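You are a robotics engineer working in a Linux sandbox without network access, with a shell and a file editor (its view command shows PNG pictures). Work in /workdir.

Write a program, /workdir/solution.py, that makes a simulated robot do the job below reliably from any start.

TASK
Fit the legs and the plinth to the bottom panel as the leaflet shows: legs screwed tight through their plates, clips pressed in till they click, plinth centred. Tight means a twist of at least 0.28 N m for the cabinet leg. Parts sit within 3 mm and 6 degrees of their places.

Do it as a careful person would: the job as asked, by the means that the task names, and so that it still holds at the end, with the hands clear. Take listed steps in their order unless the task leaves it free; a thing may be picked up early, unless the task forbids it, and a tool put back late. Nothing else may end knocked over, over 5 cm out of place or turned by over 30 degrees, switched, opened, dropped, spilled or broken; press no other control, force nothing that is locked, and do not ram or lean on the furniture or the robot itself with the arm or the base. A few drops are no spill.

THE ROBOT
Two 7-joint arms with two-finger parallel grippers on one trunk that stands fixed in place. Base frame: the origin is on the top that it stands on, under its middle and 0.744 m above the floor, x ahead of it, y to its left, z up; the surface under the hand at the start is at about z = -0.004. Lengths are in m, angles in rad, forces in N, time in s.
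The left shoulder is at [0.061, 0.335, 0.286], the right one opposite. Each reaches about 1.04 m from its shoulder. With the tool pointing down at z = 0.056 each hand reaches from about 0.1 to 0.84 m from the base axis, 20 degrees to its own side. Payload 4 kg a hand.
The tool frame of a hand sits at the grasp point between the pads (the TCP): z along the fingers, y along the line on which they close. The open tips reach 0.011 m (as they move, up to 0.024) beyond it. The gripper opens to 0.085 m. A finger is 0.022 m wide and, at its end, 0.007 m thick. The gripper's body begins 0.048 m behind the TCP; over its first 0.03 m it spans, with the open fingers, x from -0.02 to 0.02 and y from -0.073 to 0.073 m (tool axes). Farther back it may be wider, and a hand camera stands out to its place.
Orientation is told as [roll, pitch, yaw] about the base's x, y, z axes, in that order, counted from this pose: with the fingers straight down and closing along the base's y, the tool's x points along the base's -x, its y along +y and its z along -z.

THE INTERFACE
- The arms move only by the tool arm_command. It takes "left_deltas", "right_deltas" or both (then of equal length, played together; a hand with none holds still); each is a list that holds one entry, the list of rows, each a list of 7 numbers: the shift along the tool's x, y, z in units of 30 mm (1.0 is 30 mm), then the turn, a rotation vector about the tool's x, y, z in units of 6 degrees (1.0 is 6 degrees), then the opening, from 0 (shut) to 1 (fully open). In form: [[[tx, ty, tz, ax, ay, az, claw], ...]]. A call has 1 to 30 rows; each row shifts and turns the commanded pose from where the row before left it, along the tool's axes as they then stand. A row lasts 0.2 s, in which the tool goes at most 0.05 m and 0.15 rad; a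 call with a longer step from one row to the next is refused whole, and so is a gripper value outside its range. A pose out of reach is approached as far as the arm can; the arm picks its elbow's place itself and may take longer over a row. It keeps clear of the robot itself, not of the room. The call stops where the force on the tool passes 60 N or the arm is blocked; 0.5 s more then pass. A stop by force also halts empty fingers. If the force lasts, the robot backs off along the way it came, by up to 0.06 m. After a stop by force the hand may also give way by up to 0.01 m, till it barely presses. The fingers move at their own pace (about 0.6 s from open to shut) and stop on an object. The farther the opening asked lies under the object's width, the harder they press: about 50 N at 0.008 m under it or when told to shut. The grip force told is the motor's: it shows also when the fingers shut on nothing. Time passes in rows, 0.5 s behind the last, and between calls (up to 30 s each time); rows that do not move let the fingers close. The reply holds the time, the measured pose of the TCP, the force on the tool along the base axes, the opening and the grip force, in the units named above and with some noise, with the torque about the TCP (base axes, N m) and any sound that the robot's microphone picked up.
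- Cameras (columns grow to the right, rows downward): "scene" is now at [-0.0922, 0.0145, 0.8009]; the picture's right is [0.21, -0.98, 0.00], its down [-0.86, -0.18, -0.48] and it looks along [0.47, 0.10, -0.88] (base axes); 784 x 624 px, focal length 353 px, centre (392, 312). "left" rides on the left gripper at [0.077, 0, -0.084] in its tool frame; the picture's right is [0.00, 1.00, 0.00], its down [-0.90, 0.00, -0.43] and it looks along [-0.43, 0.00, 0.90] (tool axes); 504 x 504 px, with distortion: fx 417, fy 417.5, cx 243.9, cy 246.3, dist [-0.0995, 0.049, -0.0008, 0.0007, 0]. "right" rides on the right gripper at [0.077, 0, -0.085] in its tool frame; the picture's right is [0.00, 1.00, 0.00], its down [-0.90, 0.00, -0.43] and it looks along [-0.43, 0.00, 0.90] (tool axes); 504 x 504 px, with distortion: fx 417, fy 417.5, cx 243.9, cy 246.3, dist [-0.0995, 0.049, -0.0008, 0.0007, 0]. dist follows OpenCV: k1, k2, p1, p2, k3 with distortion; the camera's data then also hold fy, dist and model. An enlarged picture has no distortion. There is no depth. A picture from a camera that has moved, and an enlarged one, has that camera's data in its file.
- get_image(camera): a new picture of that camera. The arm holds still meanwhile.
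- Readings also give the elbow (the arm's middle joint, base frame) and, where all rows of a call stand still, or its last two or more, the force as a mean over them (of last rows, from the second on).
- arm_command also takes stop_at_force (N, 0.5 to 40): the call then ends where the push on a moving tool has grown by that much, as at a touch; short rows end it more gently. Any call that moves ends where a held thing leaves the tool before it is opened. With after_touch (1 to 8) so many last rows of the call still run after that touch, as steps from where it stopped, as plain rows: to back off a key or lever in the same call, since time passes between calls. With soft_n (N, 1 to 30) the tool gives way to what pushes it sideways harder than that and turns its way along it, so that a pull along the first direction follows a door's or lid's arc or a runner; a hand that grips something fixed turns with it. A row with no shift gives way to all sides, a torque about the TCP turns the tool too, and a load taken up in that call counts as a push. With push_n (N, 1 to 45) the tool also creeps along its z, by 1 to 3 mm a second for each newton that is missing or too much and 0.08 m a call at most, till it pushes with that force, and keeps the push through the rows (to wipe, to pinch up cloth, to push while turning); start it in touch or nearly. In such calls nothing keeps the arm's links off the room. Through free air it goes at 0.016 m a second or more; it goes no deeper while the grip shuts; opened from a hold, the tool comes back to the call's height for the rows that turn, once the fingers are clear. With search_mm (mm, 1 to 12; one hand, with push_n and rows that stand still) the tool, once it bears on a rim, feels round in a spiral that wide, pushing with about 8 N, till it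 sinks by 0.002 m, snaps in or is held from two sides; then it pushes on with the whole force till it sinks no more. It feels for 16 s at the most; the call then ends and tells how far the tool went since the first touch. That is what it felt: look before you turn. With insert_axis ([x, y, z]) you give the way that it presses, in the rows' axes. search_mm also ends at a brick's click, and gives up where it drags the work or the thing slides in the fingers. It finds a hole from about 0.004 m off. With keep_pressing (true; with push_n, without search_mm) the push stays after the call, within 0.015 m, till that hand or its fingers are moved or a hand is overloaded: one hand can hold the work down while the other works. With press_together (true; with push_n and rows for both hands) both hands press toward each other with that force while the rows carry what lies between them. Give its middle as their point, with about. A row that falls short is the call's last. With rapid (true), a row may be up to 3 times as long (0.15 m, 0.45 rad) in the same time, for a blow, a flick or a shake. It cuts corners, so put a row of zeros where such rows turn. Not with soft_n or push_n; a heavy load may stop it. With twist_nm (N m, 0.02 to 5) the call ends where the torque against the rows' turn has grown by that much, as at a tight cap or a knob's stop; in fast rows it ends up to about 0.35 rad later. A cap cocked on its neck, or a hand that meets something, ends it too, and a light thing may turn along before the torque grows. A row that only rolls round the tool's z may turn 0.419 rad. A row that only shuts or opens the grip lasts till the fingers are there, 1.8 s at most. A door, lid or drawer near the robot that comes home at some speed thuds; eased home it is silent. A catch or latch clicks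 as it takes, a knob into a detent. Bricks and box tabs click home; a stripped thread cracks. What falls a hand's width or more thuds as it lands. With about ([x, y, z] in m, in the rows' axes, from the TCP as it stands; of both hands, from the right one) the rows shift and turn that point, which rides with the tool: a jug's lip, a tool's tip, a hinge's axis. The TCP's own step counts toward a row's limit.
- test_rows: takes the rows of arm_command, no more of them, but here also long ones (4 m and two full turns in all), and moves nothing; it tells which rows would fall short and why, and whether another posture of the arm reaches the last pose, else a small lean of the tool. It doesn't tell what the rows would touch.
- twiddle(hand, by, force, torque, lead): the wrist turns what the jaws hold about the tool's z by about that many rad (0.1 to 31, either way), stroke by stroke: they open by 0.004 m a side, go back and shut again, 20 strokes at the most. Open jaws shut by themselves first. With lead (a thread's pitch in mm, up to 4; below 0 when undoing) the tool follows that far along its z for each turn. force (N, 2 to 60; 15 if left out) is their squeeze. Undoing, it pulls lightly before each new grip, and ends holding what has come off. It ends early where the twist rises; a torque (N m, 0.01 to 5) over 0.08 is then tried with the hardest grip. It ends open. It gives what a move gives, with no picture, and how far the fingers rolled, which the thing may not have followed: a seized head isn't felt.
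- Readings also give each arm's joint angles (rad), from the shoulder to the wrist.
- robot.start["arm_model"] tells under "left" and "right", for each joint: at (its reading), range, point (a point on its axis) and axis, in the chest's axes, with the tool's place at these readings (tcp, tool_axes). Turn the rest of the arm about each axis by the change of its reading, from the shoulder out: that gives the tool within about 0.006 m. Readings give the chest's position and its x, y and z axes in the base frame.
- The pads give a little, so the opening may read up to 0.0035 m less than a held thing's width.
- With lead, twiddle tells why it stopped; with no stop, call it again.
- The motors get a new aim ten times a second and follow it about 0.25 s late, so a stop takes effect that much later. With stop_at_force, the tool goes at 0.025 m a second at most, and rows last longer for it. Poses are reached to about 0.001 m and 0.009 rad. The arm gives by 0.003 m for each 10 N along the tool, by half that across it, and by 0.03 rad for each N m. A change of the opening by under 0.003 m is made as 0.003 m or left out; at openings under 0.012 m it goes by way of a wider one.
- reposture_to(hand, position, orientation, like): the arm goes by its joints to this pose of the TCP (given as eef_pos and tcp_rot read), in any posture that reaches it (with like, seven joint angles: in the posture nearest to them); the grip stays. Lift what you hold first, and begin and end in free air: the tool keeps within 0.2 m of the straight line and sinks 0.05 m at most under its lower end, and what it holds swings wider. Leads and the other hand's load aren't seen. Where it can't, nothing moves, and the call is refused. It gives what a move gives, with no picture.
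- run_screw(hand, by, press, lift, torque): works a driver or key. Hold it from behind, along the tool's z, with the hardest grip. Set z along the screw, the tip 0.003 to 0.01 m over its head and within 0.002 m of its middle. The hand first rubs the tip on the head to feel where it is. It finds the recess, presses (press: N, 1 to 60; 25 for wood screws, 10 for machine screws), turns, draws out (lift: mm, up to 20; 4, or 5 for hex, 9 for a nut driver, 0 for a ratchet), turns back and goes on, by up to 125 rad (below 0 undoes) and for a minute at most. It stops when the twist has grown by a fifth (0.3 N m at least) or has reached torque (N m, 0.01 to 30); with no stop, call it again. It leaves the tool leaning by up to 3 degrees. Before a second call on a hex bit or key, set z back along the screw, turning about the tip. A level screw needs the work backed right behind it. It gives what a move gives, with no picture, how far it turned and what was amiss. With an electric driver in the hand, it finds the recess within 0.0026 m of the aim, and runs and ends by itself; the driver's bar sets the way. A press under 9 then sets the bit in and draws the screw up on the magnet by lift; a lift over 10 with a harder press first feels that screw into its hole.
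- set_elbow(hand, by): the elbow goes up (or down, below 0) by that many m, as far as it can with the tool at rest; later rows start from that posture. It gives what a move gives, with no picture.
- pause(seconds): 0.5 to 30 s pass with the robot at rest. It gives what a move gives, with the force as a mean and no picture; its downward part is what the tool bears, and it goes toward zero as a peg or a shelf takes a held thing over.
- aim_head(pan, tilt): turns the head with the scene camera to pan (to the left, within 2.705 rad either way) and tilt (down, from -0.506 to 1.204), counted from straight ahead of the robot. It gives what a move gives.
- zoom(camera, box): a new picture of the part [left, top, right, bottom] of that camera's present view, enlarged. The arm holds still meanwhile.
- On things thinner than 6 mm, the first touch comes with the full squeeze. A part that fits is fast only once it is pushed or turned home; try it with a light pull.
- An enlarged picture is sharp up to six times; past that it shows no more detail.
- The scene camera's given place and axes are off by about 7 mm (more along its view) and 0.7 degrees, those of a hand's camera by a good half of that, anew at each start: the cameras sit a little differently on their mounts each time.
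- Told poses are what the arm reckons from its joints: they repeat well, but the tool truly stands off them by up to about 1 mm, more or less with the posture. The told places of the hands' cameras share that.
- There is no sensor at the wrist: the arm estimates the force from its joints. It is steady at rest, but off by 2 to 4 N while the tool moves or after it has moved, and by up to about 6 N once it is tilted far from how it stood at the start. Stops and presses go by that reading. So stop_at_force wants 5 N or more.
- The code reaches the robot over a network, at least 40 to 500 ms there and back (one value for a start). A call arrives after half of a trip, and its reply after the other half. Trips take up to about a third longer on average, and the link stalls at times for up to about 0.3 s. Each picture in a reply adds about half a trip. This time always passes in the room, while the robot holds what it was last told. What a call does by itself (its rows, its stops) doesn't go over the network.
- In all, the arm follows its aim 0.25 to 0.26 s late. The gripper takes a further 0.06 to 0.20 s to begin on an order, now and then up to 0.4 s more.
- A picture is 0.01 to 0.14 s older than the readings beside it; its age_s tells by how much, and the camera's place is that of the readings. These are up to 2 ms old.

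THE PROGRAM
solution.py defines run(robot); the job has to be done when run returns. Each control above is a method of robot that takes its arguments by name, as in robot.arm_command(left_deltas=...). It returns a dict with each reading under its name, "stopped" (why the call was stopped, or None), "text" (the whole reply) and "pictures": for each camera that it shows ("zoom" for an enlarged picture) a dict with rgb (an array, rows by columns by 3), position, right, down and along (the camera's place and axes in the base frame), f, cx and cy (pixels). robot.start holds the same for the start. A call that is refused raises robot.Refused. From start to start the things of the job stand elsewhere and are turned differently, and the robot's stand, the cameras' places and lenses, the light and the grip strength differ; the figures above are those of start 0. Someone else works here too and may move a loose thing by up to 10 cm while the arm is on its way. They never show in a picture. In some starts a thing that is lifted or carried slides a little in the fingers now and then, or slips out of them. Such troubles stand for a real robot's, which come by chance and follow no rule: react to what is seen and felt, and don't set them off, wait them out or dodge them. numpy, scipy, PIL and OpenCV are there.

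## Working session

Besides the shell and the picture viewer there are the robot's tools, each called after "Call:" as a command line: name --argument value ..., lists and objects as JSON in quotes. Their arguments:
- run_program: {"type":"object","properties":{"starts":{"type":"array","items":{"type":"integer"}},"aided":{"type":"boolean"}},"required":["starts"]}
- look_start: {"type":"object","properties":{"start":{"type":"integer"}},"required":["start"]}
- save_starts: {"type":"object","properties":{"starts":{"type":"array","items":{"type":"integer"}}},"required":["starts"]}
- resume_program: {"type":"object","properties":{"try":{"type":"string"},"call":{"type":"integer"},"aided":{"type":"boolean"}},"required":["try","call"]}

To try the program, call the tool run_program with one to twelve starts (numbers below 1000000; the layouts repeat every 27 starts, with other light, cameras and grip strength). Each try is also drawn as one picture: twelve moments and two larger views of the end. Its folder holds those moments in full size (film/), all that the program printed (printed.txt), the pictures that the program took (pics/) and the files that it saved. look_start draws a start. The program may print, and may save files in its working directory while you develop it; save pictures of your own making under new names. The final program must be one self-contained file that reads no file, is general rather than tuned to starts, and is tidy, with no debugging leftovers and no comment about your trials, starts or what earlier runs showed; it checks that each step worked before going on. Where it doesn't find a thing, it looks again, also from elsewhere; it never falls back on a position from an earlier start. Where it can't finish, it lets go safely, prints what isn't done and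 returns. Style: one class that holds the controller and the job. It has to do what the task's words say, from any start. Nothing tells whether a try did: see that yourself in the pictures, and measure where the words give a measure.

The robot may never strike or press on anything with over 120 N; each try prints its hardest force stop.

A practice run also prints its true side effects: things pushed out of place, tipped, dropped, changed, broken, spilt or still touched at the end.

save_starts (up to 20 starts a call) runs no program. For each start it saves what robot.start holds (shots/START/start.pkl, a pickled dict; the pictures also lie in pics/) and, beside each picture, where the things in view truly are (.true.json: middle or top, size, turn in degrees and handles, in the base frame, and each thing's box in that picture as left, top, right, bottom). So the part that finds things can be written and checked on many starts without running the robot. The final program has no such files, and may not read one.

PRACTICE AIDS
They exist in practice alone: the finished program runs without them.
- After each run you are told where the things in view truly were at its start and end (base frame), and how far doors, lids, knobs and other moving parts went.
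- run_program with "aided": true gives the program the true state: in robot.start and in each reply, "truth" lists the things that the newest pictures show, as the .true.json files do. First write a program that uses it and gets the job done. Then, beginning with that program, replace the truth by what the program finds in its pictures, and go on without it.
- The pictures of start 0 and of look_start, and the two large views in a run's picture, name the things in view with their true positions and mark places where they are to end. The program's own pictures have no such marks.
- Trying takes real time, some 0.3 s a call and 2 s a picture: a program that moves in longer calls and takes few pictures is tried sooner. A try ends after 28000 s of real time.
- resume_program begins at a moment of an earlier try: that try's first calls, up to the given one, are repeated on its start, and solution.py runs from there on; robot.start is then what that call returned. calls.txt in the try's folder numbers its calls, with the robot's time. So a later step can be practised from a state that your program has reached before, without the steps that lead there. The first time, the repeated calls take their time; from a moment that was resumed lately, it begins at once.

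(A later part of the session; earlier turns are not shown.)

```bash
cd /workdir && wc -l src/*.py && cat build.sh && ls runs | tail -20 && cat src/n_job.py
```

```text
    73 src/a_geom.py
   127 src/b_shapes.py
   170 src/c_vision.py
   172 src/d_room.py
   108 src/e_arm.py
   301 src/f_find.py
   103 src/g_grasps.py
   432 src/m_robot.py
   868 src/n_job.py
  2354 total
#!/bin/bash
# usage: build.sh [extra dev files...]
cd /workdir; cat src/*.py "$@" > solution.py; python3 -m py_compile solution.py
032_start52
032_start63
033_start64
033_start65
033_start67
033_start69
033_start70
033_start72
033_start79
034_start70
035_start70
036_start70
037_start70
038_start30
038_start56
038_start68
038_start74
038_start75
038_start86
039_start70

    # ------------------------------------------------------------ what lies where

    def loose(self, kind):
        return [thing for thing in self.things if thing.kind == kind and thing.seat is None]

    def seated(self, kind):
        return [thing for thing in self.things if thing.kind == kind and thing.seat is not None]

    def free_seats(self, kind):
        taken = [place_of(thing.seat) for thing in self.seated(kind)]
        return np.array([seat for seat in SEATS[kind] if all(length(place_of(seat) - at) > 0.04 for at in taken)])

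    def in_the_way(self):
        """The small parts that lie loose on the panel."""
        return [part for kind in RESTING for part in self.loose(kind) if part.tries < 4
                and (np.abs(apply(inverse(self.panel.pose) @ part.pose, SHAPES[kind].skin)) < (0.155, 0.095, 1)).all(1).any()]

    def forget(self, thing):
        self.things = [other for other in self.things if other is not thing]

    def nearest_seat(self, kind, pose):
        """Where a part in that pose would stand in the nearest free seat, in the panel's frame."""
        seats = np.vstack(shift(PROUD[kind] * Z) @ self.free_seats(kind)[:, None] @ SAME_WAYS[kind])
        return min(seats, key=lambda seat: np.linalg.norm((self.panel.pose @ seat - pose) * [1, 1, 1, 100]))

    def move_panel(self, pose):
        self.panel.pose = pose
        for thing in self.things:
            if thing.seat is not None:
                thing.pose = pose @ thing.seat

    def take_stock(self):
        """Survey the bench: the big things, the height of everything else, and the small parts."""
        start = self.first["scene"]
        scans = list(self.survey(back_project(start, start.centre, 0), 0.62, 0.52))
        views = [view for scan in scans for view in scan]
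        points = np.vstack([scan_points(scan, self.bench) for scan in scans])
        self.panel = find_board("panel", np.eye(4), views, points, self.bench, np.median(points[:, 2]) - 0.003, [])
        self.things = [self.panel]
        self.panel.pose, self.top = face_panel(self.panel.pose, views), self.panel.pose[2, 3] - PANEL_THICKNESS
        plinth = find_plinth([prepared(view, self.bench, self.things) for view in views], points, self.bench, self.top)
        if plinth.merit > 0.6:
            self.things += [plinth, make_thing("rest", plinth.pose)]
        for kind, tilts in (("plate holder", [0]), ("leg holder", [0, np.pi / 2])):
            thing = max((find_board(kind, lying, views, points, self.bench, self.top, self.things)
                         for lying in turn(X, tilts)), key=lambda thing: thing.merit)
            if thing.merit > 0.55:
                self.things.append(thing)
        self.heights = height_map(points - self.top * Z, self.bench, self.things)
        for scan in scans:
            self.note_parts(scan)
        self.heights = height_map(points - self.top * Z, self.bench, self.things)

    def credible(self, part):
        """Whether a fit is good enough to act on; much on the bench has straight edges like the plinth's."""
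        return part.share > 0.35 and part.merit > (max(0.85 - 0.04 * self.mishaps, 0.6) if part.kind == "plinth" else 0.5)

    def note_parts(self, views):
        """Add the small parts that a scan shows; of two in one place the better fit stays."""
        middles = cells_round(-9 * (X + Y), 9 * (X + Y))[1]
        depth, along = middles @ self.bench.way[:2], (middles - self.panel.pose[:2, 3]) @ self.bench.along[:2]
        outside = (depth < self.bench.front + 0.01) | (depth > self.bench.back - 0.02) | (np.abs(along) > 0.7)
        known = [thing for thing in self.things if thing.kind not in RESTING or thing.merit > 0.75]
        maps = [prepared(view, self.bench, known) for view in views]
        for part in find_parts(maps, known, np.maximum(tall_only(self.heights), 0.01 * outside), self.top):
            if abs((middle(part) - middle(self.panel)) @ self.bench.along) > 0.56:
                part.merit *= 0.7
            if part.merit < 0.75 and any(length(middle(part) - spot) < 0.025 for spot in self.mirages):
                continue
            rivals = [thing for thing in self.things if thing.kind in RESTING and length(middle(thing) - middle(part)) < 0.028]
            if all(rival.merit < part.merit and rival.seat is None for rival in rivals):
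                for rival in rivals:
                    self.forget(rival)
                self.things.append(part)
        if not any(thing and thing.kind == "plinth" for thing in (*self.things, *self.held.values())):
            plinth = find_plinth(maps, scan_points(views, self.bench), self.bench, self.top)
            self.things += [plinth] if self.credible(plinth) else []
        for kind in RESTING:
            for spare in sorted(self.loose(kind), key=lambda part: -part.merit)[len(self.free_seats(kind)):]:
                if spare.merit < 0.7:
                    self.forget(spare)

    def without_others(self, views, thing):
        """The views, blind where the other parts hide the thing."""
        others = [other for other in self.things if other.kind in SEATS and other.merit > 0.75]
        others += [make_thing(held.kind, self.tool(hand) @ held.pose) for hand, held in self.held.items() if held]
        views = [SimpleNamespace(**{**vars(view), "blind": view.blind.copy()}) for view in views]
        edge = apply(thing.pose, SHAPES[thing.kind].edge[::3])
        for view, other in itertools.product(views, others):
            to_other, shape = inverse(other.pose), SHAPES[other.kind]
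            if (length(middle(other) - middle(thing)) > 0.012
                    and crossed(shape.solids, apply(to_other, edge), place_of(to_other @ view.pose)).any()
                    and (thing.kind not in ("leg", "plinth") or middle(other)[2] > middle(thing)[2] - 0.015)):
                view.blind |= silhouette(view, shape, other.pose, 0.002)
        return views

    def inspect(self, part):
        """Look at a loose part from close by. If it is no longer there, look round and raise."""
        self.map_obstacles()
        views = self.scan(middle(part), 0.38 if part.kind == "plinth" else 0.25)
        maps = [prepared(view, self.bench, self.things) for view in views]
        if part.kind == "plinth":
            seen = find_plinth(maps, scan_points(views, self.bench), self.bench, self.top)
        else:
            seen = polish(max(part_near((part.kind,), middle(part), maps, self.top, 6), fit_part(part.kind, part.pose, maps),
                              key=lambda thing: thing.merit), maps)
        log('seen', seen.kind, show(seen.pose), '%.2f %.2f' % (seen.share, seen.merit), 'moved', (middle(seen) - middle(part)) * 1e3)
        if not self.credible(seen):
            self.forget(part)
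            self.mirages.append(middle(part))
            self.note_parts(self.scan(middle(part), 0.42))
            raise RuntimeError(f"the {part.kind} is not where it was")
        pose = rolled_level(seen.pose) if part.kind == "leg" else seen.pose
        sunk = self.top - 0.002 - apply(pose, SHAPES[part.kind].corners)[:, 2].min()
        part.pose, part.merit = shift(max(sunk, 0) * Z) @ pose, max(seen.merit, 0.8)
        around = cells_round(middle(part) - 0.1, middle(part) + 0.1)[0]
        self.heights[around] = tall_only(self.heights)[around]
        seat = self.nearest_seat(part.kind, pose)
        off = inverse(self.panel.pose @ seat) @ pose
        if length(place_of(off)) < 0.004 and length(turn_of(off)) < 0.15:
            part.seat, part.pose = seat, self.panel.pose @ seat
        for other in self.loose(part.kind):
            if other is not part and length(middle(other) - middle(part)) < 0.018:
                self.forget(other)
        self.note_parts(views)

    def search(self, kind):
        """Go over the bench again, from lower down, till a part of that kind turns up."""
        self.map_obstacles()
        self.mirages = []
        for views in self.survey(middle(self.panel), 0.66, 0.42):
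            self.note_parts(views)
            if any(part.merit > 0.7 for part in self.loose(kind)):
                return
        if not self.loose(kind):
            raise RuntimeError(f"no further {kind} is to be seen")

    def locate_panel(self, views, slack):
        """Measure anew where the panel lies; returns whether it was found near its last place."""
        guess = self.panel.pose
        pose, self.panel.share = fit_pose(SHAPES["panel"], guess, self.without_others(views, self.panel),
                                          (6, 5, 4, 3, 2, 1.2, 0.8, 0.8), slack_in(guess, *slack))
        log('panel', show(inverse(guess) @ pose), '%.2f' % self.panel.share)
        if self.panel.share > PANEL_SHARE:
            self.move_panel(pose)
        return self.panel.share > PANEL_SHARE

    def view_panel(self):
        """Scan the panel and measure where it lies, seeking it from higher up if it has been moved."""
        for _ in range(2):
            self.map_obstacles()
            views = self.scan(middle(self.panel) + 0.03 * Z, 0.36)
            if self.locate_panel(views, LEVEL):
                self.top = self.panel.pose[2, 3] - PANEL_THICKNESS
                return views
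            views = self.scan(middle(self.panel), 0.55)
            found = find_board("panel", np.eye(4), views, scan_points(views, self.bench), self.bench, self.top, [])
            self.move_panel(max(found.pose @ turn(Z, [0, np.pi]), key=lambda pose: pose[:3, 0] @ self.panel.pose[:3, 0]))
        raise RuntimeError("the panel is not to be seen")

    def review(self, kind):
        """See that the parts of a kind stand in their seats; any that does not counts as loose again."""
        views = self.view_panel()
        for part in self.seated(kind):
            seen = refit(kind, part.pose, SHOVES, self.without_others(views, part), SLIDING)
            off = inverse(part.pose) @ seen.pose
            log('review', kind, show(off), '%.2f' % seen.share)
            if not part.fast and (seen.share < 0.25 or length(place_of(off)[int(kind == "plinth"):]) > 0.005):
                part.seat = None
            elif kind == "plinth":
                pose, share = fit_ends(seen.pose, self.without_others(views, part))
                log('ends', show(inverse(part.pose) @ pose), '%.2f' % share)
                if share < 0.4:
                    raise RuntimeError("the ends of the plinth are not to be seen")
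                part.pose, part.seat = pose, inverse(self.panel.pose) @ pose
        if len(self.free_seats(kind)):
            raise RuntimeError(f"a {kind} is not in its seat")
        self.reviewed.add(kind)

    # ------------------------------------------------------------ planning grasps

    def grasp_costs(self, hand, poses, grasps, allowed=True, play=0.007, margin=0.004):
        """For each part pose (..., 4, 4) and each grasp: its cost, and the posture that hovers over it."""
        tools = poses[..., None, :, :] @ grasps.pose
        costs, postures = np.full(tools.shape[:-2], np.inf), np.zeros(tools.shape[:-2] + (7,))
        gap = np.full(costs.shape, -1.0)
        near = length(place_of(tools, -0.31 * Z) - self.arm[hand].points[1])
        fine = allowed & (tools[..., 2, 2] < -0.3) & (np.abs(tools[..., 2, 1]) < 0.53) & (near < 0.74) & (near > 0.23)
        for width in np.unique(grasps.width):
            some, balls = fine & (grasps.width == width), gripping_balls(width, play)
            balls[:, 3] += margin * (balls[:, 3] > 0.01)
            if some.any():
                gap[some] = self.hand_gap(balls, tools[some])
            some &= gap > 0
            if some.any():
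                gap[some] = np.minimum(gap[some], self.hand_gap(balls[balls[:, 3] > 0.015], lifted(tools[some], HOVER)))
        fine = gap > 0
        if fine.any():
            postures[fine], costs[fine] = self.best_posture(hand, np.stack([lifted(tools[fine], HOVER), tools[fine]], 1))
        return costs + 250 * (0.005 - gap).clip(0) + 2 * np.abs(tools[..., 2, 1]), postures

    def grasp_table(self, kind, poses, allowed, play):
        """The least cost, over the part's ways round, by pose, hand and grasp."""
        poses = poses[:, None] @ SAME_WAYS[kind]
        return np.stack([self.grasp_costs(hand, poses, GRASPS[kind], allowed, play)[0].min(1) for hand in HANDS], 1)

    def bench_spots(self, step):
        """Places on the bench before the robot, well inside its edges."""
        spots = grid(0.7, 1.0, 0, step=step) + 0.4 * X
        depth = spots @ self.bench.way
        return spots[(depth > self.bench.front + 0.14) & (depth < self.bench.back - 0.12) & (length(spots) > 0.17)]

    def staging_poses(self, part, lying):
        """Poses in which the part, lying that way up, could be laid down on free places of the bench."""
        spots = self.bench_spots(0.02)
        spots = spots[(np.abs((spots - middle(self.panel)) @ self.bench.along) < 0.47) & (spots[:, 0] > 0.08)]
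        room = np.minimum(self.field[cell_of(spots)][:, 0] * 1e-3, self.field[cell_of(spots)][:, 12] * 6e-4)
        reach = np.array([(np.abs(length(spots - arm.points[0] * [1, 1, 0]) - 0.48) - 0.1).clip(0) for arm in self.arm.values()])
        chosen = []
        for strain in (reach.max(0), reach.max(0), reach[0], reach[1]):
            score = room.clip(0, 0.1) - 0.3 * strain - 0.02 * length(spots - place_of(self.panel.pose)) - (room < 0.055)
            for spot in chosen:
                score -= length(spots - spot) < 0.12
            chosen.append(spots[score.argmax()])
        shape = SHAPES[part.kind]
        lying = shift(-place_of(lying, middle_of(shape))) @ lying
        lying = shift((self.top - apply(lying, shape.corners)[:, 2].min()) * Z) @ lying
        return np.array([shift(spot) @ turn(Z, yaw) @ lying for spot in chosen for yaw in np.arange(12) * np.pi / 6])

    def entries(self, kind):
        """The poses in which a part can be put in, and their added costs: a clip also goes in when it leans a little."""
        leans = np.array([0, 0.055, -0.055] if kind == "clip" else [0])
        seats = self.panel.pose @ self.free_seats(kind)
        return np.vstack(seats[:, None] @ turn(X, leans)), np.tile(40 * np.abs(leans), len(seats))

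    def seating_costs(self, kind):
        """By hand and grasp, the cost of putting a part straight into a free seat."""
        poses, extra = self.entries(kind)
        return (self.grasp_table(kind, poses, GRASPS[kind].final, 0.003) + extra[:, None, None]).min(0)
< truncated lines 275-597 >
...lide(hand, over @ goal, 0.015)
            self.glide(hand, over @ goal)
            bias = self.force(hand)
            self.line(hand, shift((PROUD[held.kind] - 0.006) * Z) @ goal, 0.0015, stop_at_force=7)
            if held.kind == "plinth":
                self.bed_down(hand, bias)
            log('SHORT', (place_of(self.tool(hand)) - place_of(goal)) * 1e3)
            self.see_held(hand)
            off = inverse(self.panel.pose @ seat) @ self.tool(hand) @ held.pose
            log('off', show(off))
            if -0.007 < off[2, 3] < PROUD[held.kind] + 0.4 * DEPTH[held.kind] and off[2, 2] > np.cos(0.08):
                if held.kind == "clip":
                    self.push_home(hand, bias, clicks)
                self.release(hand)
                held.seat, held.tries = self.nearest_seat(held.kind, self.panel.pose @ seat), 0
                held.fast = held.kind == "clip" and self.clicks > clicks
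                self.move_panel(self.panel.pose)
                return
            self.glide(hand, shift((over[2, 3] - off[2, 3]) * Z) @ self.tool(hand), 0.01)
            self.see_held(hand)
        held.final, self.panel.share = held.kind == "plinth", 0
        raise RuntimeError(f"the {held.kind} does not go in")

    def set_down(self, plan):
        if not self.arrive(plan.hand, plan.over):
            return
        goal = plan.goal @ inverse(self.held[plan.hand].pose)
        if not self.line(plan.hand, shift(0.03 * Z) @ goal, 0.005, stop_at_force=8):
            self.line(plan.hand, shift(-0.002 * Z) @ goal, 0.003, stop_at_force=6)
        self.release(plan.hand)

    def hand_over(self, plan):
        """Pass the held part, in the air, to the other hand."""
        taker, giver = plan.hand, other_hand(plan.hand)
        if not self.arrive(giver, plan.offer):
            return
        self.hover(plan, alone=False)
        self.see_held(giver)
        held, back = self.held[giver], shift(-HOVER * Z)
        goal = self.tool(giver) @ held.pose @ plan.settled
        self.glide(taker, goal @ shift(-0.035 * Z))
        try:
            self.line(taker, goal, 0.004, stop_at_force=7)
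            log('short of the part', show(inverse(goal) @ self.tool(taker)))
            if length(place_of(goal) - place_of(self.tool(taker))) > 0.004:
                raise RuntimeError("the hands did not meet")
            self.take_hold(plan)
        except RuntimeError:
            self.grip(taker, plan.width + 2 * plan.play)
            self.glide(taker, self.tool(taker) @ back, 0.02)
            raise
        self.grip(giver, self.gap(giver) + 0.012)
        self.note_held(held, plan)
        self.glide(giver, self.tool(giver) @ back, 0.02)

    def release(self, hand):
        self.grip(hand, self.gap(hand) + 0.007)
        held, self.held[hand] = self.held[hand], None
        if held:
            held.pose = self.tool(hand) @ held.pose
            self.things.append(held)
        self.glide(hand, lifted(self.tool(hand), HOVER), 0.02)

    def deliver(self, hand):
        """Take the held part one move nearer to a seat: into it, on to the bench or into the other hand."""
        held = self.held[hand]
        self.see_held(hand)
        self.map_obstacles()
        unseen, due = 20 * (held.share < HELD_SHARE), held.kind == self.undone()[0]
        poses, extra = self.entries(held.kind)
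        seating = self.plan_placing(hand, poses, extra + (unseen if held.final and due else np.inf))
        if seating.cost < 5:
            return self.insert(seating)
        held.ahead = held.ahead or self.look_ahead(held)
        laying = self.plan_placing(hand, held.ahead.stages, held.ahead.laid.clip(0, 50) + 50 * (held.kind == "plinth"))
        if laying.cost == np.inf:
            laying = self.plan_unloading(hand, 30 - 3 * min(self.mishaps, 7))
        passing = due and self.plan_passing(hand, min(seating.cost, laying.cost) - unseen)
        log('deliver', seating.cost, laying.cost, passing and passing.cost)
        if passing and passing.cost < min(seating.cost, laying.cost) + 1.5:
            return self.hand_over(passing)
        if min(seating.cost, laying.cost) == np.inf:
            raise RuntimeError(f"no way on with the {held.kind}")
        return self.insert(seating) if seating.cost < laying.cost else self.set_down(laying)

    def reach_with_both(self, *plans):
        """Lower each hand's open fingers round a seated part."""
        first, second = plans
        self.make_room(second.hand, self.moving_balls(first.hand, first.over[None], self.load_balls(first.hand)))
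        self.hover(first)
        self.hover(second, alone=False)
        for plan in reversed(plans):
            self.reach_for(plan.part, plan)

    def shift_panel(self):
        """Push the panel a little away from the robot by two of its legs."""
        self.panel.tries += 1
        move = self.plan_panel_shift()
        if move is None:
            return
        holds = self.plan_sliding(move)
        self.reach_with_both(*holds)
        ways = {}
        for hold in holds:
            self.grip(hold.hand, hold.opening)
            start = self.tool(hold.hand)
            ways[hold.hand] = partway(start, shift(0.002 * unit(place_of(move @ start - start))) @ move @ start, 14)
        if not self.follow(ways, stop_at_force=20):
            self.move_panel(move @ self.panel.pose)
        self.panel.share = 0
        for hand in HANDS:
            self.release(hand)
        self.view_panel()

    # ------------------------------------------------------------ making fast

    def tighten(self, leg):
        """Screw the leg in, stroke by stroke, while the other hand keeps the panel from turning."""
        stroke, hold = self.plan_tightening(leg)
        hand = stroke.hand
        self.reach_with_both(stroke, hold)
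        self.grip(hold.hand, hold.opening)
        start, wanted = self.tool(hand), TIGHT

        def rolled():
            return -turn_of(self.tool(hand) @ inverse(start))[2]

        def about_leg(tool, angle, lead=0.0):
            return tool @ inverse(stroke.grasp) @ shift(-lead * angle * Z) @ turn(Z, -angle) @ stroke.grasp

        def roll_by(angle, pace, lead, **options):
            steps = np.linspace(0, angle, int(abs(angle) / pace) + 2)[1:]
            stopped = self.follow({hand: [about_leg(self.tool(hand), step, lead) for step in steps]}, **options)
            if stopped and "torque" not in stopped:
                raise RuntimeError(stopped)

        while not leg.fast:
            if leg.turned > THREAD_TURN + 12:
                leg.turned = THREAD_TURN
                raise RuntimeError("the leg does not get tight")
            roll_by(-stroke.arc - rolled(), 0.14, 0)
            if length(place_of(about_leg(start, -stroke.arc) - self.tool(hand))) > 0.0015:
                self.glide(hand, about_leg(start, -stroke.arc))
            before, bias, twists = rolled(), self.twist(hand), [0] * 6
            self.take_hold(stroke)
            roll_by(2 * stroke.arc, 0.05 if leg.turned + 2 * stroke.arc > THREAD_TURN - 1.5 else 0.14, 0.0006, twist_nm=SNUG)
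            # Single readings of the twist scatter widely, so the last of the turn goes in small steps, by their mean.
            while rolled() < stroke.arc - 0.03 and not leg.fast:
                roll_by(0.025, 0.14, 0.0006)
                twists = [*twists[1:], self.twist(hand) - bias]
                leg.fast = np.mean(twists) > wanted
                # A weak grip slips before the full twist, so less is asked the longer the leg resists.
                wanted = max(wanted - 0.005 * (np.mean(twists) > 0.3), SNUG)
            leg.turned += rolled() - before
            log('stroke', leg.turned, '%.2f %.2f' % (np.mean(twists), wanted), np.round(twists, 2), bias, (place_of(self.tool(hand)) - place_of(start)) * 1e3, self.force(hand), self.force(hold.hand))
            self.grip(hand, stroke.width + 2 * stroke.play)
        leg.seat = shift((SEATS["leg"][0] - leg.seat)[2, 3] * Z) @ leg.seat
        roll_by(-rolled(), 0.14, 0)
        self.glide(hand, lifted(self.tool(hand), HOVER))
        self.release(hold.hand)
        self.view_panel()

    def push_home(self, hand, bias, clicks, full=FULL_PUSH):
        """Press straight down, harder and harder, till there is a further click or the full force is reached."""
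        for _ in range(14):
            force = self.force(hand) - bias
            if self.clicks > clicks or force[2] > full:
                return
            step = 0.0003 * force * [1, 1, 0] - min(0.0035, 0.0004 * (full + 3 - force[2])) * Z
            if self.follow({hand: shift([step / 2, step]) @ self.tool(hand)}):
                return

    def press(self, clip):
        """Press the clip home, by turns in a grip that sets it square and with the tips of the shut fingers."""
        gripped = clip.tries % 2
        plan = self.plan_touch(clip, CLIP_HOLDS if gripped else PRESSES, 0.004 * gripped)
        hand, clicks, square = plan.hand, self.clicks, clip.pose @ plan.same @ plan.grasp
        self.hover(plan)
        self.reach_for(clip, plan)
        if gripped:
            self.take_hold(plan)
            self.glide(hand, shift(place_of(self.tool(hand) - square)) @ square)
        bias = self.force(hand)
        self.line(hand, shift(-0.013 * Z) @ self.tool(hand), 0.0015, stop_at_force=6)
        self.push_home(hand, bias, clicks)
        down = not gripped and (square - self.tool(hand))[2, 3] > 0.005
        # A clip that is down on the panel and yields to no push was home already.
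        clip.fast = self.clicks > clicks or (down and clip.tries > 3)
        self.release(hand)
        if not clip.fast:
            clip.seat = clip.seat if gripped or down else None
            self.reviewed.discard("clip")
            raise RuntimeError("the clip did not click")

    def bed_down(self, hand, bias):
        """Press the plinth on to the floors of its clips, and harder if one of them has sprung out."""
        self.push_home(hand, bias, self.clicks, FIRM_PUSH)
        if self.sprung:
            self.push_home(hand, bias, self.clicks)

    def centre(self, plinth):
        """Slide the plinth along in its clips, unless it is centred."""
        plinth.fast = abs(plinth.seat[0, 3]) < min(0.0007 + 0.0003 * plinth.tries, 0.0025) and not self.sprung
        if plinth.fast:
            return
        plan = self.plan_touch(plinth, GRASPS["plinth"], 0.005)
        self.hover(plan)
        self.reach_for(plinth, plan)
        self.reviewed.discard("plinth")
        bias = self.force(plan.hand)
        self.take_hold(plan)
        along = shift(-plinth.seat[0, 3] * self.panel.pose[:3, 0])
        self.glide(plan.hand, shift(0.003 * Z) @ along @ self.tool(plan.hand), 0.002)
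        plinth.seat = shift(-plinth.seat[0, 3] * X) @ plinth.seat
        self.bed_down(plan.hand, bias)
        self.release(plan.hand)
        if self.sprung:
            raise RuntimeError("a clip has sprung out under the plinth")

    # ------------------------------------------------------------ the whole job

    def begin(self):
        if self.bench is None:
            for hand in HANDS:
                self.calibrate(hand)
            self.find_wall()
        for hand in HANDS:
            self.glide(hand, shift(max(0.36 - self.tool(hand)[2, 3], 0) * Z) @ self.tool(hand))
        self.take_stock()
        self.view_panel()
        self.panel.home = self.panel.pose
        self.reviewed.add("panel")

    def undone(self):
        """The kinds of parts, in the leaflet's order, that are not all fast yet."""
        return [kind for kind, seats in SEATS.items() if sum(part.fast for part in self.seated(kind)) < len(seats)]

    def advance(self, kind):
        """Do the next thing that the leaflet's step for that kind still needs."""
        if "panel" not in self.reviewed:
            self.begin()
        elif any(self.held.values()):
            self.deliver("left" if self.held["left"] else "right")
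        elif kind == "clip" and self.panel.tries < 6 and self.clip_strain(self.panel.pose) > CRAMPED + 2 * self.mishaps:
            self.shift_panel()
        elif len(self.free_seats(kind)):
            self.pick(kind)
        elif kind not in self.reviewed:
            self.review(kind)
        else:
            part = min((part for part in self.seated(kind) if not part.fast), key=lambda part: part.tries)
            part.tries += 1
            if kind == "plate":
                part.fast = True
            else:
                {"leg": self.tighten, "clip": self.press, "plinth": self.centre}[kind](part)

    def recover(self):
        """After a mishap: note what has slipped out, lift the hands, and find the panel if it is in doubt."""
        for hand, held in self.held.items():
            low = self.tool(hand)[2, 3] < self.top + 0.11
            if held:
                self.grip(hand, 0)
            if held and self.gap(hand) < 0.004:
                held.pose, held.tries, self.held[hand] = self.tool(hand) @ held.pose, -9, None
                held.pose = shift((self.top + 0.015 - middle(held)[2]) * Z) @ held.pose
                self.things.append(held)
            if low and self.held[hand]:
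                self.glide(hand, shift(0.05 * Z) @ self.tool(hand), 0.02)
            elif low:
                self.release(hand)
        if "panel" in self.reviewed and self.panel.share < PANEL_SHARE:
            self.view_panel()

    def stand_clear(self):
        """Lay down what is still held and take both hands away from the work."""
        self.map_obstacles()
        for hand in HANDS:
            if self.held[hand]:
                plan = self.plan_unloading(hand)
                if plan.cost < np.inf:
                    self.travel(hand, plan.over)
                self.line(hand, shift((self.top - self.tool(hand)[2, 3]) * Z) @ self.tool(hand), 0.004, stop_at_force=6)
                self.release(hand)
            self.make_room(hand, np.array([[[*middle(self.panel), 0.08]]]))

    def work(self):
        most, idle, troubled = 0, 0, False
        while self.undone() and idle < 30:
            try:
                if troubled:
                    self.recover()
                checkpoint(self, self.undone()[0])
                troubled = False
                self.advance(self.undone()[0])
            except MISHAPS as error:
                print(f"Trying again: {error}")
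                self.mishaps, troubled = self.mishaps + 1, True
            done = sum(1 + thing.fast for thing in self.things if thing.seat is not None)
            most, idle, self.mishaps = (done, 0, 0) if done > most else (most, idle + 1, self.mishaps)
        try:
            self.recover()
            self.stand_clear()
        except MISHAPS as error:
            print(f"The hands could not be cleared: {error}")
        print("Not done: " + ", ".join(self.undone()) if self.undone() else "All parts are fitted.")
```

```bash
cd /workdir && cat src/m_robot.py
```

```text
# ---------------------------------------------------------------- the robot and its job

HOVER = 0.075
PANEL_THICKNESS = 0.016
PANEL_SHARE = 0.4
HELD_SHARE = 0.35
THREAD_TURN = 19.0
SLACK = 0.003
SNUG = 0.48
TIGHT = 0.8
FIRM_PUSH = 30
FULL_PUSH = 50
CRAMPED = 4.0
STEREO_STEPS = np.array([(0, 0, 0), (0.12, -0.07, 0), (-0.07, -0.12, 0)])
SWINGS = np.array([0, 0.3, -0.3, 0.65, -0.65])
FOLDS = [(-0.15, 0, 1.75, 0, 1.4), (0.15, 0, 1.2, 0, 1.7), (0.12, 0, 0.5, 0, 1.0), (0.45, 0, 0.7, 0, 1.7)]
UPRIGHT = (-0.1, 0, 0.4, 0, 0.3)
LEVERS = np.array([0.5, 0.6, 0.4, 0.5, 0.25, 0.3, 0.08])
# A step that goes wrong raises RuntimeError; the others come from pictures that leave nothing to measure.
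MISHAPS = (RuntimeError, ValueError, IndexError, cv2.error)


class PlinthBaseJob:
    """Drives the two arms through the leaflet's steps: plates, legs, clips, plinth."""

    def __init__(self, robot):
        self.robot = robot
        self.state = dict(robot.start)
        chest = shift(self.state["chest position"])
        self.arm = {hand: make_arm(self.state["arm_model"][hand], chest) for hand in HANDS}
        self.opening = dict.fromkeys(HANDS, FULL_OPENING)
        self.held = dict.fromkeys(HANDS)
        self.first = {camera: make_view(picture) for camera, picture in self.state["pictures"].items()}
        self.told_mount = {hand: inverse(self.tool(hand)) @ self.first[hand].pose for hand in HANDS}
        self.mount = dict(self.told_mount)
        self.bench = None
        self.top = 0.0
        self.heights = np.full(MAP_SIZE, TALLEST, np.float32)
        self.things = []
        self.panel = None
        self.mirages = []
        self.clicks = 0
        self.sprung = 0
        self.mishaps = 0
        self.reviewed = set()
        self.random = np.random.default_rng(0)
        self.field = distance_field(self.heights)

    # ------------------------------------------------------------ readings and plain moves

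    def call(self, name, **arguments):
        try:
            reply = getattr(self.robot, name)(**arguments)
        except self.robot.Refused as refusal:
            raise RuntimeError(f"{name} was refused: {refusal}") from None
        self.state.update(reply)
        heard = str(reply.get("heard"))
        clicks = heard.count("snap") + heard.count("click")
        self.clicks, self.sprung = self.clicks + clicks, max(self.sprung + heard.count("pop") - clicks, 0)
        return reply

    def tool(self, hand):
        pose = shift(self.state[hand + "_eef_pos"])
        pose[:3, :3] = Rotation.from_euler("xyz", self.state[hand + "_tcp_rot"]).as_matrix()
        return pose @ FINGERS_DOWN

    def posture(self, hand):
        return np.array(self.state[hand + "_joint angles"])

    def gap(self, hand):
        return self.state[hand + "_opening"]

    def force(self, hand):
        return np.array(self.state[hand + "_force"])

    def twist(self, hand):
        return self.state[hand + "_wrist_torque"][2]

    def rows(self, hand, poses):
        claw = min(self.opening[hand] / FULL_OPENING, 1.0)
        return [[*map(float, place_of(step) / 0.03), *map(float, turn_of(step) / np.radians(6)), float(claw)]
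                for step in inverse(np.array([self.tool(hand), *poses[:-1]])) @ poses]

    def follow(self, ways, **options):
        """Take each hand through its poses, one in each row; returns why the move was stopped, if so."""
        rows = {hand + "_deltas": self.rows(hand, poses) for hand, poses in ways.items()}
        for first in range(0, max(map(len, rows.values())), 30):
            reply = self.call("arm_command", **{name: [rows[name][first:first + 30]] for name in rows}, **options)
            if reply["stopped"]:
                return reply["stopped"]
        return None

    def line(self, hand, goal, pace=0.04, **options):
        """Go straight to a tool pose, by at most pace a row."""
        start = self.tool(hand)
        change = inverse(start) @ goal
        count = int(max(length(place_of(change)) / pace, length(turn_of(change)) / 0.13)) + 1
        return self.follow({hand: partway(start, goal, count)}, **options)

    def glide(self, hand, goal, pace=0.04):
        """A straight move through free air."""
        stopped = self.line(hand, goal, pace)
        if stopped:
            raise RuntimeError(stopped)

    def grip(self, hand, opening):
        self.opening[hand] = min(opening, FULL_OPENING)
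        self.follow({hand: [self.tool(hand)]})

    # ------------------------------------------------------------ keeping clear

    def map_obstacles(self, *without):
        heights = self.heights.copy()
        for arm in self.arm.values():
            stamp(heights, SHAPES["column foot"], shift(arm.points[0] * [1, 1, 0]))
        for part in self.things:
            if not any(part is other for other in without):
                stamp(heights, SHAPES[part.kind], shift(-self.top * Z) @ part.pose)
        self.field = distance_field(heights)

    def moving_balls(self, hand, postures, balls):
        places, tools = forward(self.arm[hand], postures)
        return np.concatenate([link_balls(places), carried_balls(balls, tools)], 1)

    def body_balls(self, hand):
        return self.moving_balls(hand, self.posture(hand)[None], self.load_balls(hand))[0]

    def load_balls(self, hand):
        """Balls in the tool's frame for the hand as it is now, with what it holds."""
        balls, held = hand_balls(self.gap(hand)), self.held[hand]
        if held is None:
            return balls
        shape = SHAPES[held.kind]
        skin = apply(held.pose, shape.edge[::4] if held.kind == "plinth" else shape.skin[:60])
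        return np.vstack([balls, np.c_[skin, np.full(len(skin), 0.0101 if held.kind == "plinth" else 0.005)]])

    def room_gap(self, balls):
        """For each set of balls (n, m, 4) the least gap to the wall, the mast and the things on the bench."""
        things = field_gap(self.field, balls - [0, 0, self.top, 0])
        wall = (self.bench.back - 0.015 - 0.06 * (balls[..., 2] - 0.8).clip(0)
                - balls[..., :3] @ self.bench.way - balls[..., 3])
        over = balls[..., 2] - self.top - balls[..., 3]
        over = np.where(balls[..., 3] < 0.0045, (over - 0.001) * 10, over)
        return np.minimum(np.minimum(np.minimum(things, wall), over).min(1), ball_gap(balls, MAST_BALLS))

    def hand_gap(self, balls, poses):
        """For each tool pose, the least gap that the hand keeps to all that stands fixed."""
        columns, gaps = np.vstack([column_balls(arm) for arm in self.arm.values()]), []
        for batch in np.array_split(poses, len(poses) // 500 + 1):
            placed, guard = carried_balls(balls, batch), carried_balls(GUARD_BALLS, batch)
            gaps.append(np.min([self.room_gap(placed), ball_gap(placed, columns), 2 * ball_gap(guard, columns)], 0))
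        return np.concatenate(gaps)

    def arm_gap(self, hand, postures, balls=None):
        """The least gap that the arm keeps in each posture; with balls, also the hand, and to the other arm."""
        other = other_hand(hand)
        places, tools = forward(self.arm[hand], postures)
        links = link_balls(places)
        wrist = np.c_[places[:, 5], np.full(len(places), 0.058)][:, None]
        gap = np.minimum(self.room_gap(links[:, 1:]),
                         ball_gap(np.concatenate([links, wrist], 1), column_balls(self.arm[other], 0.4)))
        if balls is None:
            return gap
        if self.held[hand]:
            gap = np.minimum(gap, (place_of(tools) @ self.bench.way - self.bench.front) / 4)
        moving = np.concatenate([links, carried_balls(balls, tools)], 1)
        return np.minimum(np.minimum(gap, self.hand_gap(balls, tools)), ball_gap(moving, self.body_balls(other)) - 0.02)

    def best_posture(self, hand, paths):
        """For tool paths (n, k, 4, 4): the posture to begin each in, and its cost (infinite where there is none)."""
        count, stops = paths.shape[:2]
        poses = np.broadcast_to(paths[:, None], (count, len(SWINGS), stops, 4, 4)).reshape(-1, 4, 4)
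        angles, room = solve_posture(self.arm[hand], poses, np.tile(np.repeat(SWINGS, stops), count))
        angles, room = angles.reshape(-1, stops, 7), room.reshape(-1, stops).min(1)
        fine = (room > 0.03) & (np.abs(np.diff(angles, axis=1)).max((1, 2), initial=0) < 1.0)
        cost = np.full(len(angles), np.inf)
        if fine.any():
            gap = self.arm_gap(hand, angles[fine].reshape(-1, 7)).reshape(-1, stops).min(1)
            straight_wrist = (0.35 - np.abs(angles[fine, :, 5]).min(1)).clip(0)
            cost[fine] = (np.where(gap > 0.012, 40 * (0.045 - gap).clip(0), np.inf) + 6 * (0.25 - room[fine]).clip(0)
                          + 3 * straight_wrist)
        cost = cost.reshape(count, -1) + np.abs(SWINGS) + self.doubt(len(SWINGS))
        best = cost.argmin(1)
        return angles.reshape(count, -1, stops, 7)[np.arange(count), best, 0], cost.min(1) + self.doubt(count) + self.doubt()

    def doubt(self, count=None):
        """Chance costs that grow with the mishaps in a row, so that another way gets its turn."""
        return 0.7 * min(self.mishaps, 4) * self.random.uniform(size=count)

    def effort(self, hand, postures):
        return 0.15 * np.abs(postures - self.posture(hand)).max(-1)

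    def route(self, hand, goal):
        """Postures that lead to the goal by clear, straight joint moves; none if there is no way."""
        arm, start = self.arm[hand], self.posture(hand)
        if self.arm_gap(hand, goal[None], self.load_balls(hand))[0] < -0.004:
            return []
        nodes = [start, goal]
        for end in (start, goal):
            for height in (0.06, 0.14, 0.25, 0.36):
                raised = shift(height * Z) @ forward(arm, end[None])[1]
                options, room = solve_posture(arm, np.repeat(raised, len(SWINGS), 0), SWINGS)
                nodes += sorted(options[room > 0], key=lambda option: length(option - end))[:1]
            nodes += [np.r_[end[0] + aside, fold * arm.sense[1:6], end[6]]
                      for fold in (FOLDS[0], FOLDS[1], UPRIGHT) for aside in (-0.35, 0, 0.35)]
        shares = (self.random.uniform(0, 1, (2000, 1)) + self.random.normal(0, 0.25, (2000, 7))).clip(0, 1)
        strays = self.random.normal([0, -0.4, 0, 0, 0, 0, 0], [0.3, 0.3, 0.15, 0.35, 0.3, 0.4, 0.15], (2000, 7))
        samples = (start + (goal - start) * shares + strays).clip(arm.low + 0.01, arm.high - 0.01)
        return (self.link_up(hand, [*nodes, *samples[:120]]) or self.link_up(hand, nodes)
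                or self.link_up(hand, [start, goal, *self.explore(hand, (start, goal), samples)], 0.02))

    def clear_way(self, hand, start, goal):
        """The postures on a straight joint move, their gaps, and for each whether the way up to it is clear."""
        apart = np.abs(goal - start).max()
        way = np.linspace(start, goal, int(apart / 0.04) + 3)
        gaps, gone = self.arm_gap(hand, way, self.load_balls(hand)), np.linspace(0, apart, len(way))
        wanted = np.minimum(gaps[0] + 0.04 * gone, max(gaps[-1], -0.004) + 0.04 * gone[::-1]).clip(None, 0.024) - 0.004
        return way, gaps, np.logical_and.accumulate(gaps >= wanted)

    def explore(self, hand, ends, samples):
        """Grow a tree of clear moves from each end towards the samples till the two meet; the postures that join them."""
        arm, trees = self.arm[hand], [[[end]] for end in ends]
        for aim in samples:
            chains = []
            if self.random.uniform() < 0.5:
                twig = trees[0][self.random.integers(len(trees[0]))][-1]
                aim = self.random.normal(0.8 * twig + 0.2 * aim, 0.2).clip(arm.low + 0.01, arm.high - 0.01)
            for tree in trees:
                chain = min(tree, key=lambda chain: np.abs(chain[-1] - aim) @ LEVERS)
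                way, gaps, clear = self.clear_way(hand, chain[-1], aim)
                reached = way[1:][(clear & (gaps > 0.02))[1:]][-1:]
                chains.append([*chain, *reached])
                tree += chains[-1:] * len(reached)
                aim = chains[-1][-1]
            if np.allclose(chains[0][-1], chains[1][-1]):
                return chains[0][1:] + chains[1][1:]
            trees.reverse()
        return []

    def link_up(self, hand, nodes, room=0.03):
        """The shortest clear chain of the postures from the first to the second."""
        arm = self.arm[hand]
        nodes = np.array(nodes).clip(arm.low + 0.01, arm.high - 0.01)
        roomy = (self.arm_gap(hand, nodes, self.load_balls(hand)) > room) & (np.abs(nodes[:, 3]) > 0.3)
        nodes = nodes[roomy | (np.arange(len(nodes)) < 2)]
        apart = np.abs(nodes[:, None] - nodes[None])
        costs, cleared = apart.max(2) + 0.1 * apart.sum(2) + 0.4, set()
        for _ in range(250):
            before = dijkstra(costs, indices=0, return_predecessors=True)[1]
            if before[1] < 0:
                break
            chain = [1]
            while chain[0] != 0:
                chain.insert(0, before[chain[0]])
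            for a, b in zip(chain, chain[1:]):
                if (a, b) not in cleared and not self.clear_way(hand, nodes[a], nodes[b])[2][-1]:
                    costs[a, b] = costs[b, a] = np.inf
                    break
                cleared.add((a, b))
            else:
                return list(nodes[chain[1:]])
        return []

    def swing_to(self, hand, goal):
        """A straight joint move, in halves where the tool would stray far from a straight line or it is refused."""
        start = self.posture(hand)
        poses = forward(self.arm[hand], np.linspace(start, goal, 21))[1]
        path = place_of(poses)
        stray = length(path - np.linspace(path[0], path[-1], 21)).max()
        if stray < 0.16 and path[:, 2].min() > path[[0, -1], 2].min() - 0.035:
            angles = Rotation.from_matrix((poses[-1] @ FINGERS_DOWN)[:3, :3]).as_euler("xyz")
            try:
                stopped = self.call("reposture_to", hand=hand, position=path[-1].tolist(), orientation=angles.tolist(),
                                    like=goal.tolist())["stopped"]
            except RuntimeError:
                if np.abs(goal - start).max() < 0.5:
                    raise
            else:
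                if stopped:
                    raise RuntimeError(stopped)
                return
        self.swing_to(hand, (start + goal) / 2)
        self.swing_to(hand, goal)

    def travel(self, hand, goal):
        nodes = self.route(hand, goal)
        for node in nodes:
            self.swing_to(hand, node)
        return bool(nodes)

    def make_room(self, hand, wanted):
        """Fold the arm away from the sets of balls, above all from the last, with as little travel as will do."""
        arm, now = self.arm[hand], self.posture(hand)
        options = np.array([[bearing, *fold, 0] for bearing in np.arange(-2.8, 2.9, 0.2) for fold in FOLDS]) * arm.sense
        options[:, 6] = now[6].clip(-2.5, 2.5)
        balls = self.load_balls(hand)
        options = np.vstack([now, options[self.arm_gap(hand, options, balls) > 0.035]])
        folded, wanted = self.moving_balls(hand, options, balls[balls[:, 3] > 0.01]), wanted[:, wanted[0, :, 3] > 0.01]
        apart, at_last = ball_gap(folded, np.vstack(wanted)), ball_gap(folded, wanted[-1])
        cost = np.abs(options - now).max(1) + 12 * (0.2 - apart).clip(0) + 4 * (apart < 0.05) + 60 * (0.14 - at_last).clip(0)
        for goal in options[np.argsort(cost)[:6]]:
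            if np.abs(goal - now).max() < 0.1 or self.travel(hand, goal):
                return

    def go(self, hand, goal, alone=True):
        """Bring the arm to a posture. If it is to be alone there, the other one gives way first."""
        moving = self.moving_balls(hand, np.linspace(self.posture(hand), goal, 12), self.load_balls(hand))
        gaps = ball_gap(moving, self.body_balls(other_hand(hand)))
        if alone and (gaps[3:].min() < 0.05 or gaps[-1] < 0.14):
            self.make_room(other_hand(hand), moving)
        if not self.travel(hand, goal):
            raise RuntimeError(f"no clear way for the {hand} arm")

    # ------------------------------------------------------------ looking

    def robot_balls(self, camera):
        """The balls of the robot that may hide something from a camera, but for those of its own hand."""
        balls = [MAST_BALLS[:-1] if camera == "scene" else MAST_BALLS]
        for hand in HANDS:
            links = link_balls(forward(self.arm[hand], self.posture(hand)[None])[0])[0]
            balls += [column_balls(self.arm[hand]), links if hand == camera else self.body_balls(hand)]
        return np.vstack(balls)

    def look(self, camera, points=None):
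        """A picture, enlarged round the points if there are any, with what the robot hides marked blind."""
        size = self.first[camera].size
        low, high = np.zeros(2), size
        if points is not None:
            lens = SimpleNamespace(pose=self.tool(camera) @ self.mount[camera], f=0.98 * self.first[camera].f,
                                   centre=self.first[camera].centre)
            pixels = project(lens, points).clip(0, size)
            side = min(max(np.ptp(pixels, axis=0).max() + 30, 110), size.min())
            low = ((pixels.min(0) + pixels.max(0) - side) / 2).clip(0, size - side)
            high = low + side
        picture = self.call("zoom", camera=camera, box=[int(v) for v in (*low, *high)])["pictures"]["zoom"]
        if camera == "scene":
            view = make_view(picture)
        else:
            view = make_view(picture, inverse(self.told_mount[camera]) @ self.mount[camera])
            view.tool = view.pose @ inverse(self.mount[camera])
            for corners in finger_blocks(self.gap(camera)):
                hide(view, apply(view.tool, corners))
        balls, eye = self.robot_balls(camera), place_of(view.pose)
        farthest = np.inf if points is None else length(points - eye).max()
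        hide_balls(view, balls[length(balls[:, :3] - eye) - balls[:, 3] < farthest])
        return view

    def calibrate(self, hand):
        """Find how the hand's camera truly sits, from where it sees the finger pads."""
        self.grip(hand, 0.06)
        pads, tool = make_pads(self.gap(hand)), self.tool(hand)
        view = self.look(hand)
        view.blind[:] = 0
        index, _, normals, _ = drawn_edges(pads, view.tool, view)
        shifts = grid(0.012, 0.012, 0.016, step=0.0012) @ view.pose[:3, :3].T
        scores = score_shifts(edge_maps(scaled(view.colour, 0.4)), 0.4, view, apply(view.tool, pads.edge[index]),
                              direction_layers(normals), shifts)
        slack = np.diag([0.004 ** -2] * 3 + [0.015 ** -2] * 3)
        fits = [fit_pose(pads, guess, [view], (2, 1.5, 1, 0.7, 0.7), slack)
                for guess in shift(shifts[np.argsort(-scores)[:8]]) @ view.tool]
        pose = max(fits, key=lambda fit: fit[1])[0]
        self.mount[hand] = inverse(pose) @ view.pose
        views = [self.look(hand, apply(tool, corners)) for corners in pads.pieces]
        for view in views:
            view.blind[:] = 0
        pose, share = fit_pose(pads, views[0].tool, views, (0.8, 0.6, 0.4, 0.3, 0.25, 0.25), slack)
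        self.mount[hand] = inverse(pose) @ views[0].pose
        self.grip(hand, FULL_OPENING)
        return share

    def find_wall(self):
        views = []
        for pan in (-0.9, 0.0, 0.9):
            self.call("aim_head", pan=pan, tilt=1.15)
            views.append(self.look("scene"))
        self.bench = find_bench(views)

    def find_viewpoint(self, target, distance):
        """The hand and posture that put a camera most nearly over the target, with room to shift about."""
        leans = [(0, 0)] + list(itertools.product((0.2, 0.4, 0.65), np.arange(8) * np.pi / 4))
        lean, bearing, roll = np.array([(*pair, r) for pair in leans for r in np.arange(12) * np.pi / 6]).T
        cameras = (shift(target) @ turn(Z, bearing) @ turn(Y, lean) @ turn(Z, roll - bearing) @ shift(distance * Z)
                   @ turn(X, np.pi - 0.08))
        sight = target + np.linspace(0.15, 1, 12)[:, None] * (place_of(cameras) - target)[:, None]
        sight = np.concatenate([sight, np.full(sight.shape[:2] + (1,), 0.02)], -1)
        fixed = np.vstack([MAST_BALLS] + [column_balls(arm) for arm in self.arm.values()])
        hidden = (np.minimum(field_gap(self.field, sight[:, 2:] - [0, 0, self.top, 0]).min(1), ball_gap(sight, fixed)) < 0)
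        options = []
        for hand in HANDS:
            paths = cameras[:, None] @ shift(STEREO_STEPS * distance) @ inverse(self.mount[hand])
            gap = self.hand_gap(hand_balls(FULL_OPENING), paths.reshape(-1, 4, 4)).reshape(len(paths), -1).min(1)
            clear = np.flatnonzero(gap > 0.02)
            if len(clear):
                postures, cost = self.best_posture(hand, paths[clear])
                cost += 2 * lean[clear] + 5 * hidden[clear] + length(target - self.arm[hand].points[0])
                cost += 1.7 * self.effort(hand, postures) + 3 * bool(self.held[hand])
                options.append((cost.min(), hand, postures[cost.argmin()]))
        cost, hand, posture = min(options, key=lambda option: option[0], default=(np.inf, None, None))
        if cost == np.inf:
            raise RuntimeError("no camera can be brought over that place")
        return hand, posture

    def scan(self, target, distance):
        hand, posture = self.find_viewpoint(target, distance)
        self.go(hand, posture)
        if self.opening[hand] < FULL_OPENING and self.held[hand] is None:
            self.grip(hand, FULL_OPENING)
        camera = self.tool(hand) @ self.mount[hand]
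        views = [self.look(hand)]
        for step in STEREO_STEPS[1:] * distance:
            self.glide(hand, camera @ shift(step) @ inverse(self.mount[hand]))
            views.append(self.look(hand))
        return views

    def survey(self, centre, half, distance):
        """Scan the bench on either side of a point, each time where the most is still unseen."""
        spots = grid(half, 0.35, 0, step=0.025) @ [self.bench.along, self.bench.way, Z]
        spots += (centre @ self.bench.along) * self.bench.along + (self.bench.back - 0.385) * self.bench.way
        nearness = np.exp(-(length(spots[:, None] - spots) / (0.4 * distance)) ** 4)
        unseen, target = np.ones(len(spots)), centre
        while (nearness @ unseen).max() > 80 * distance ** 2:
            target = spots[(nearness @ unseen * (1 - 0.3 * length(spots - target))).argmax()]
            unseen[length(spots - target) < 0.08] = 0
            nearness[length(spots - target) < 0.1] = 0
            try:
                views = self.scan(target + 0.03 * Z, distance)
            except RuntimeError:
                continue
            unseen[in_sight(views[0], project(views[0], spots), 12)] = 0
            yield views
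```

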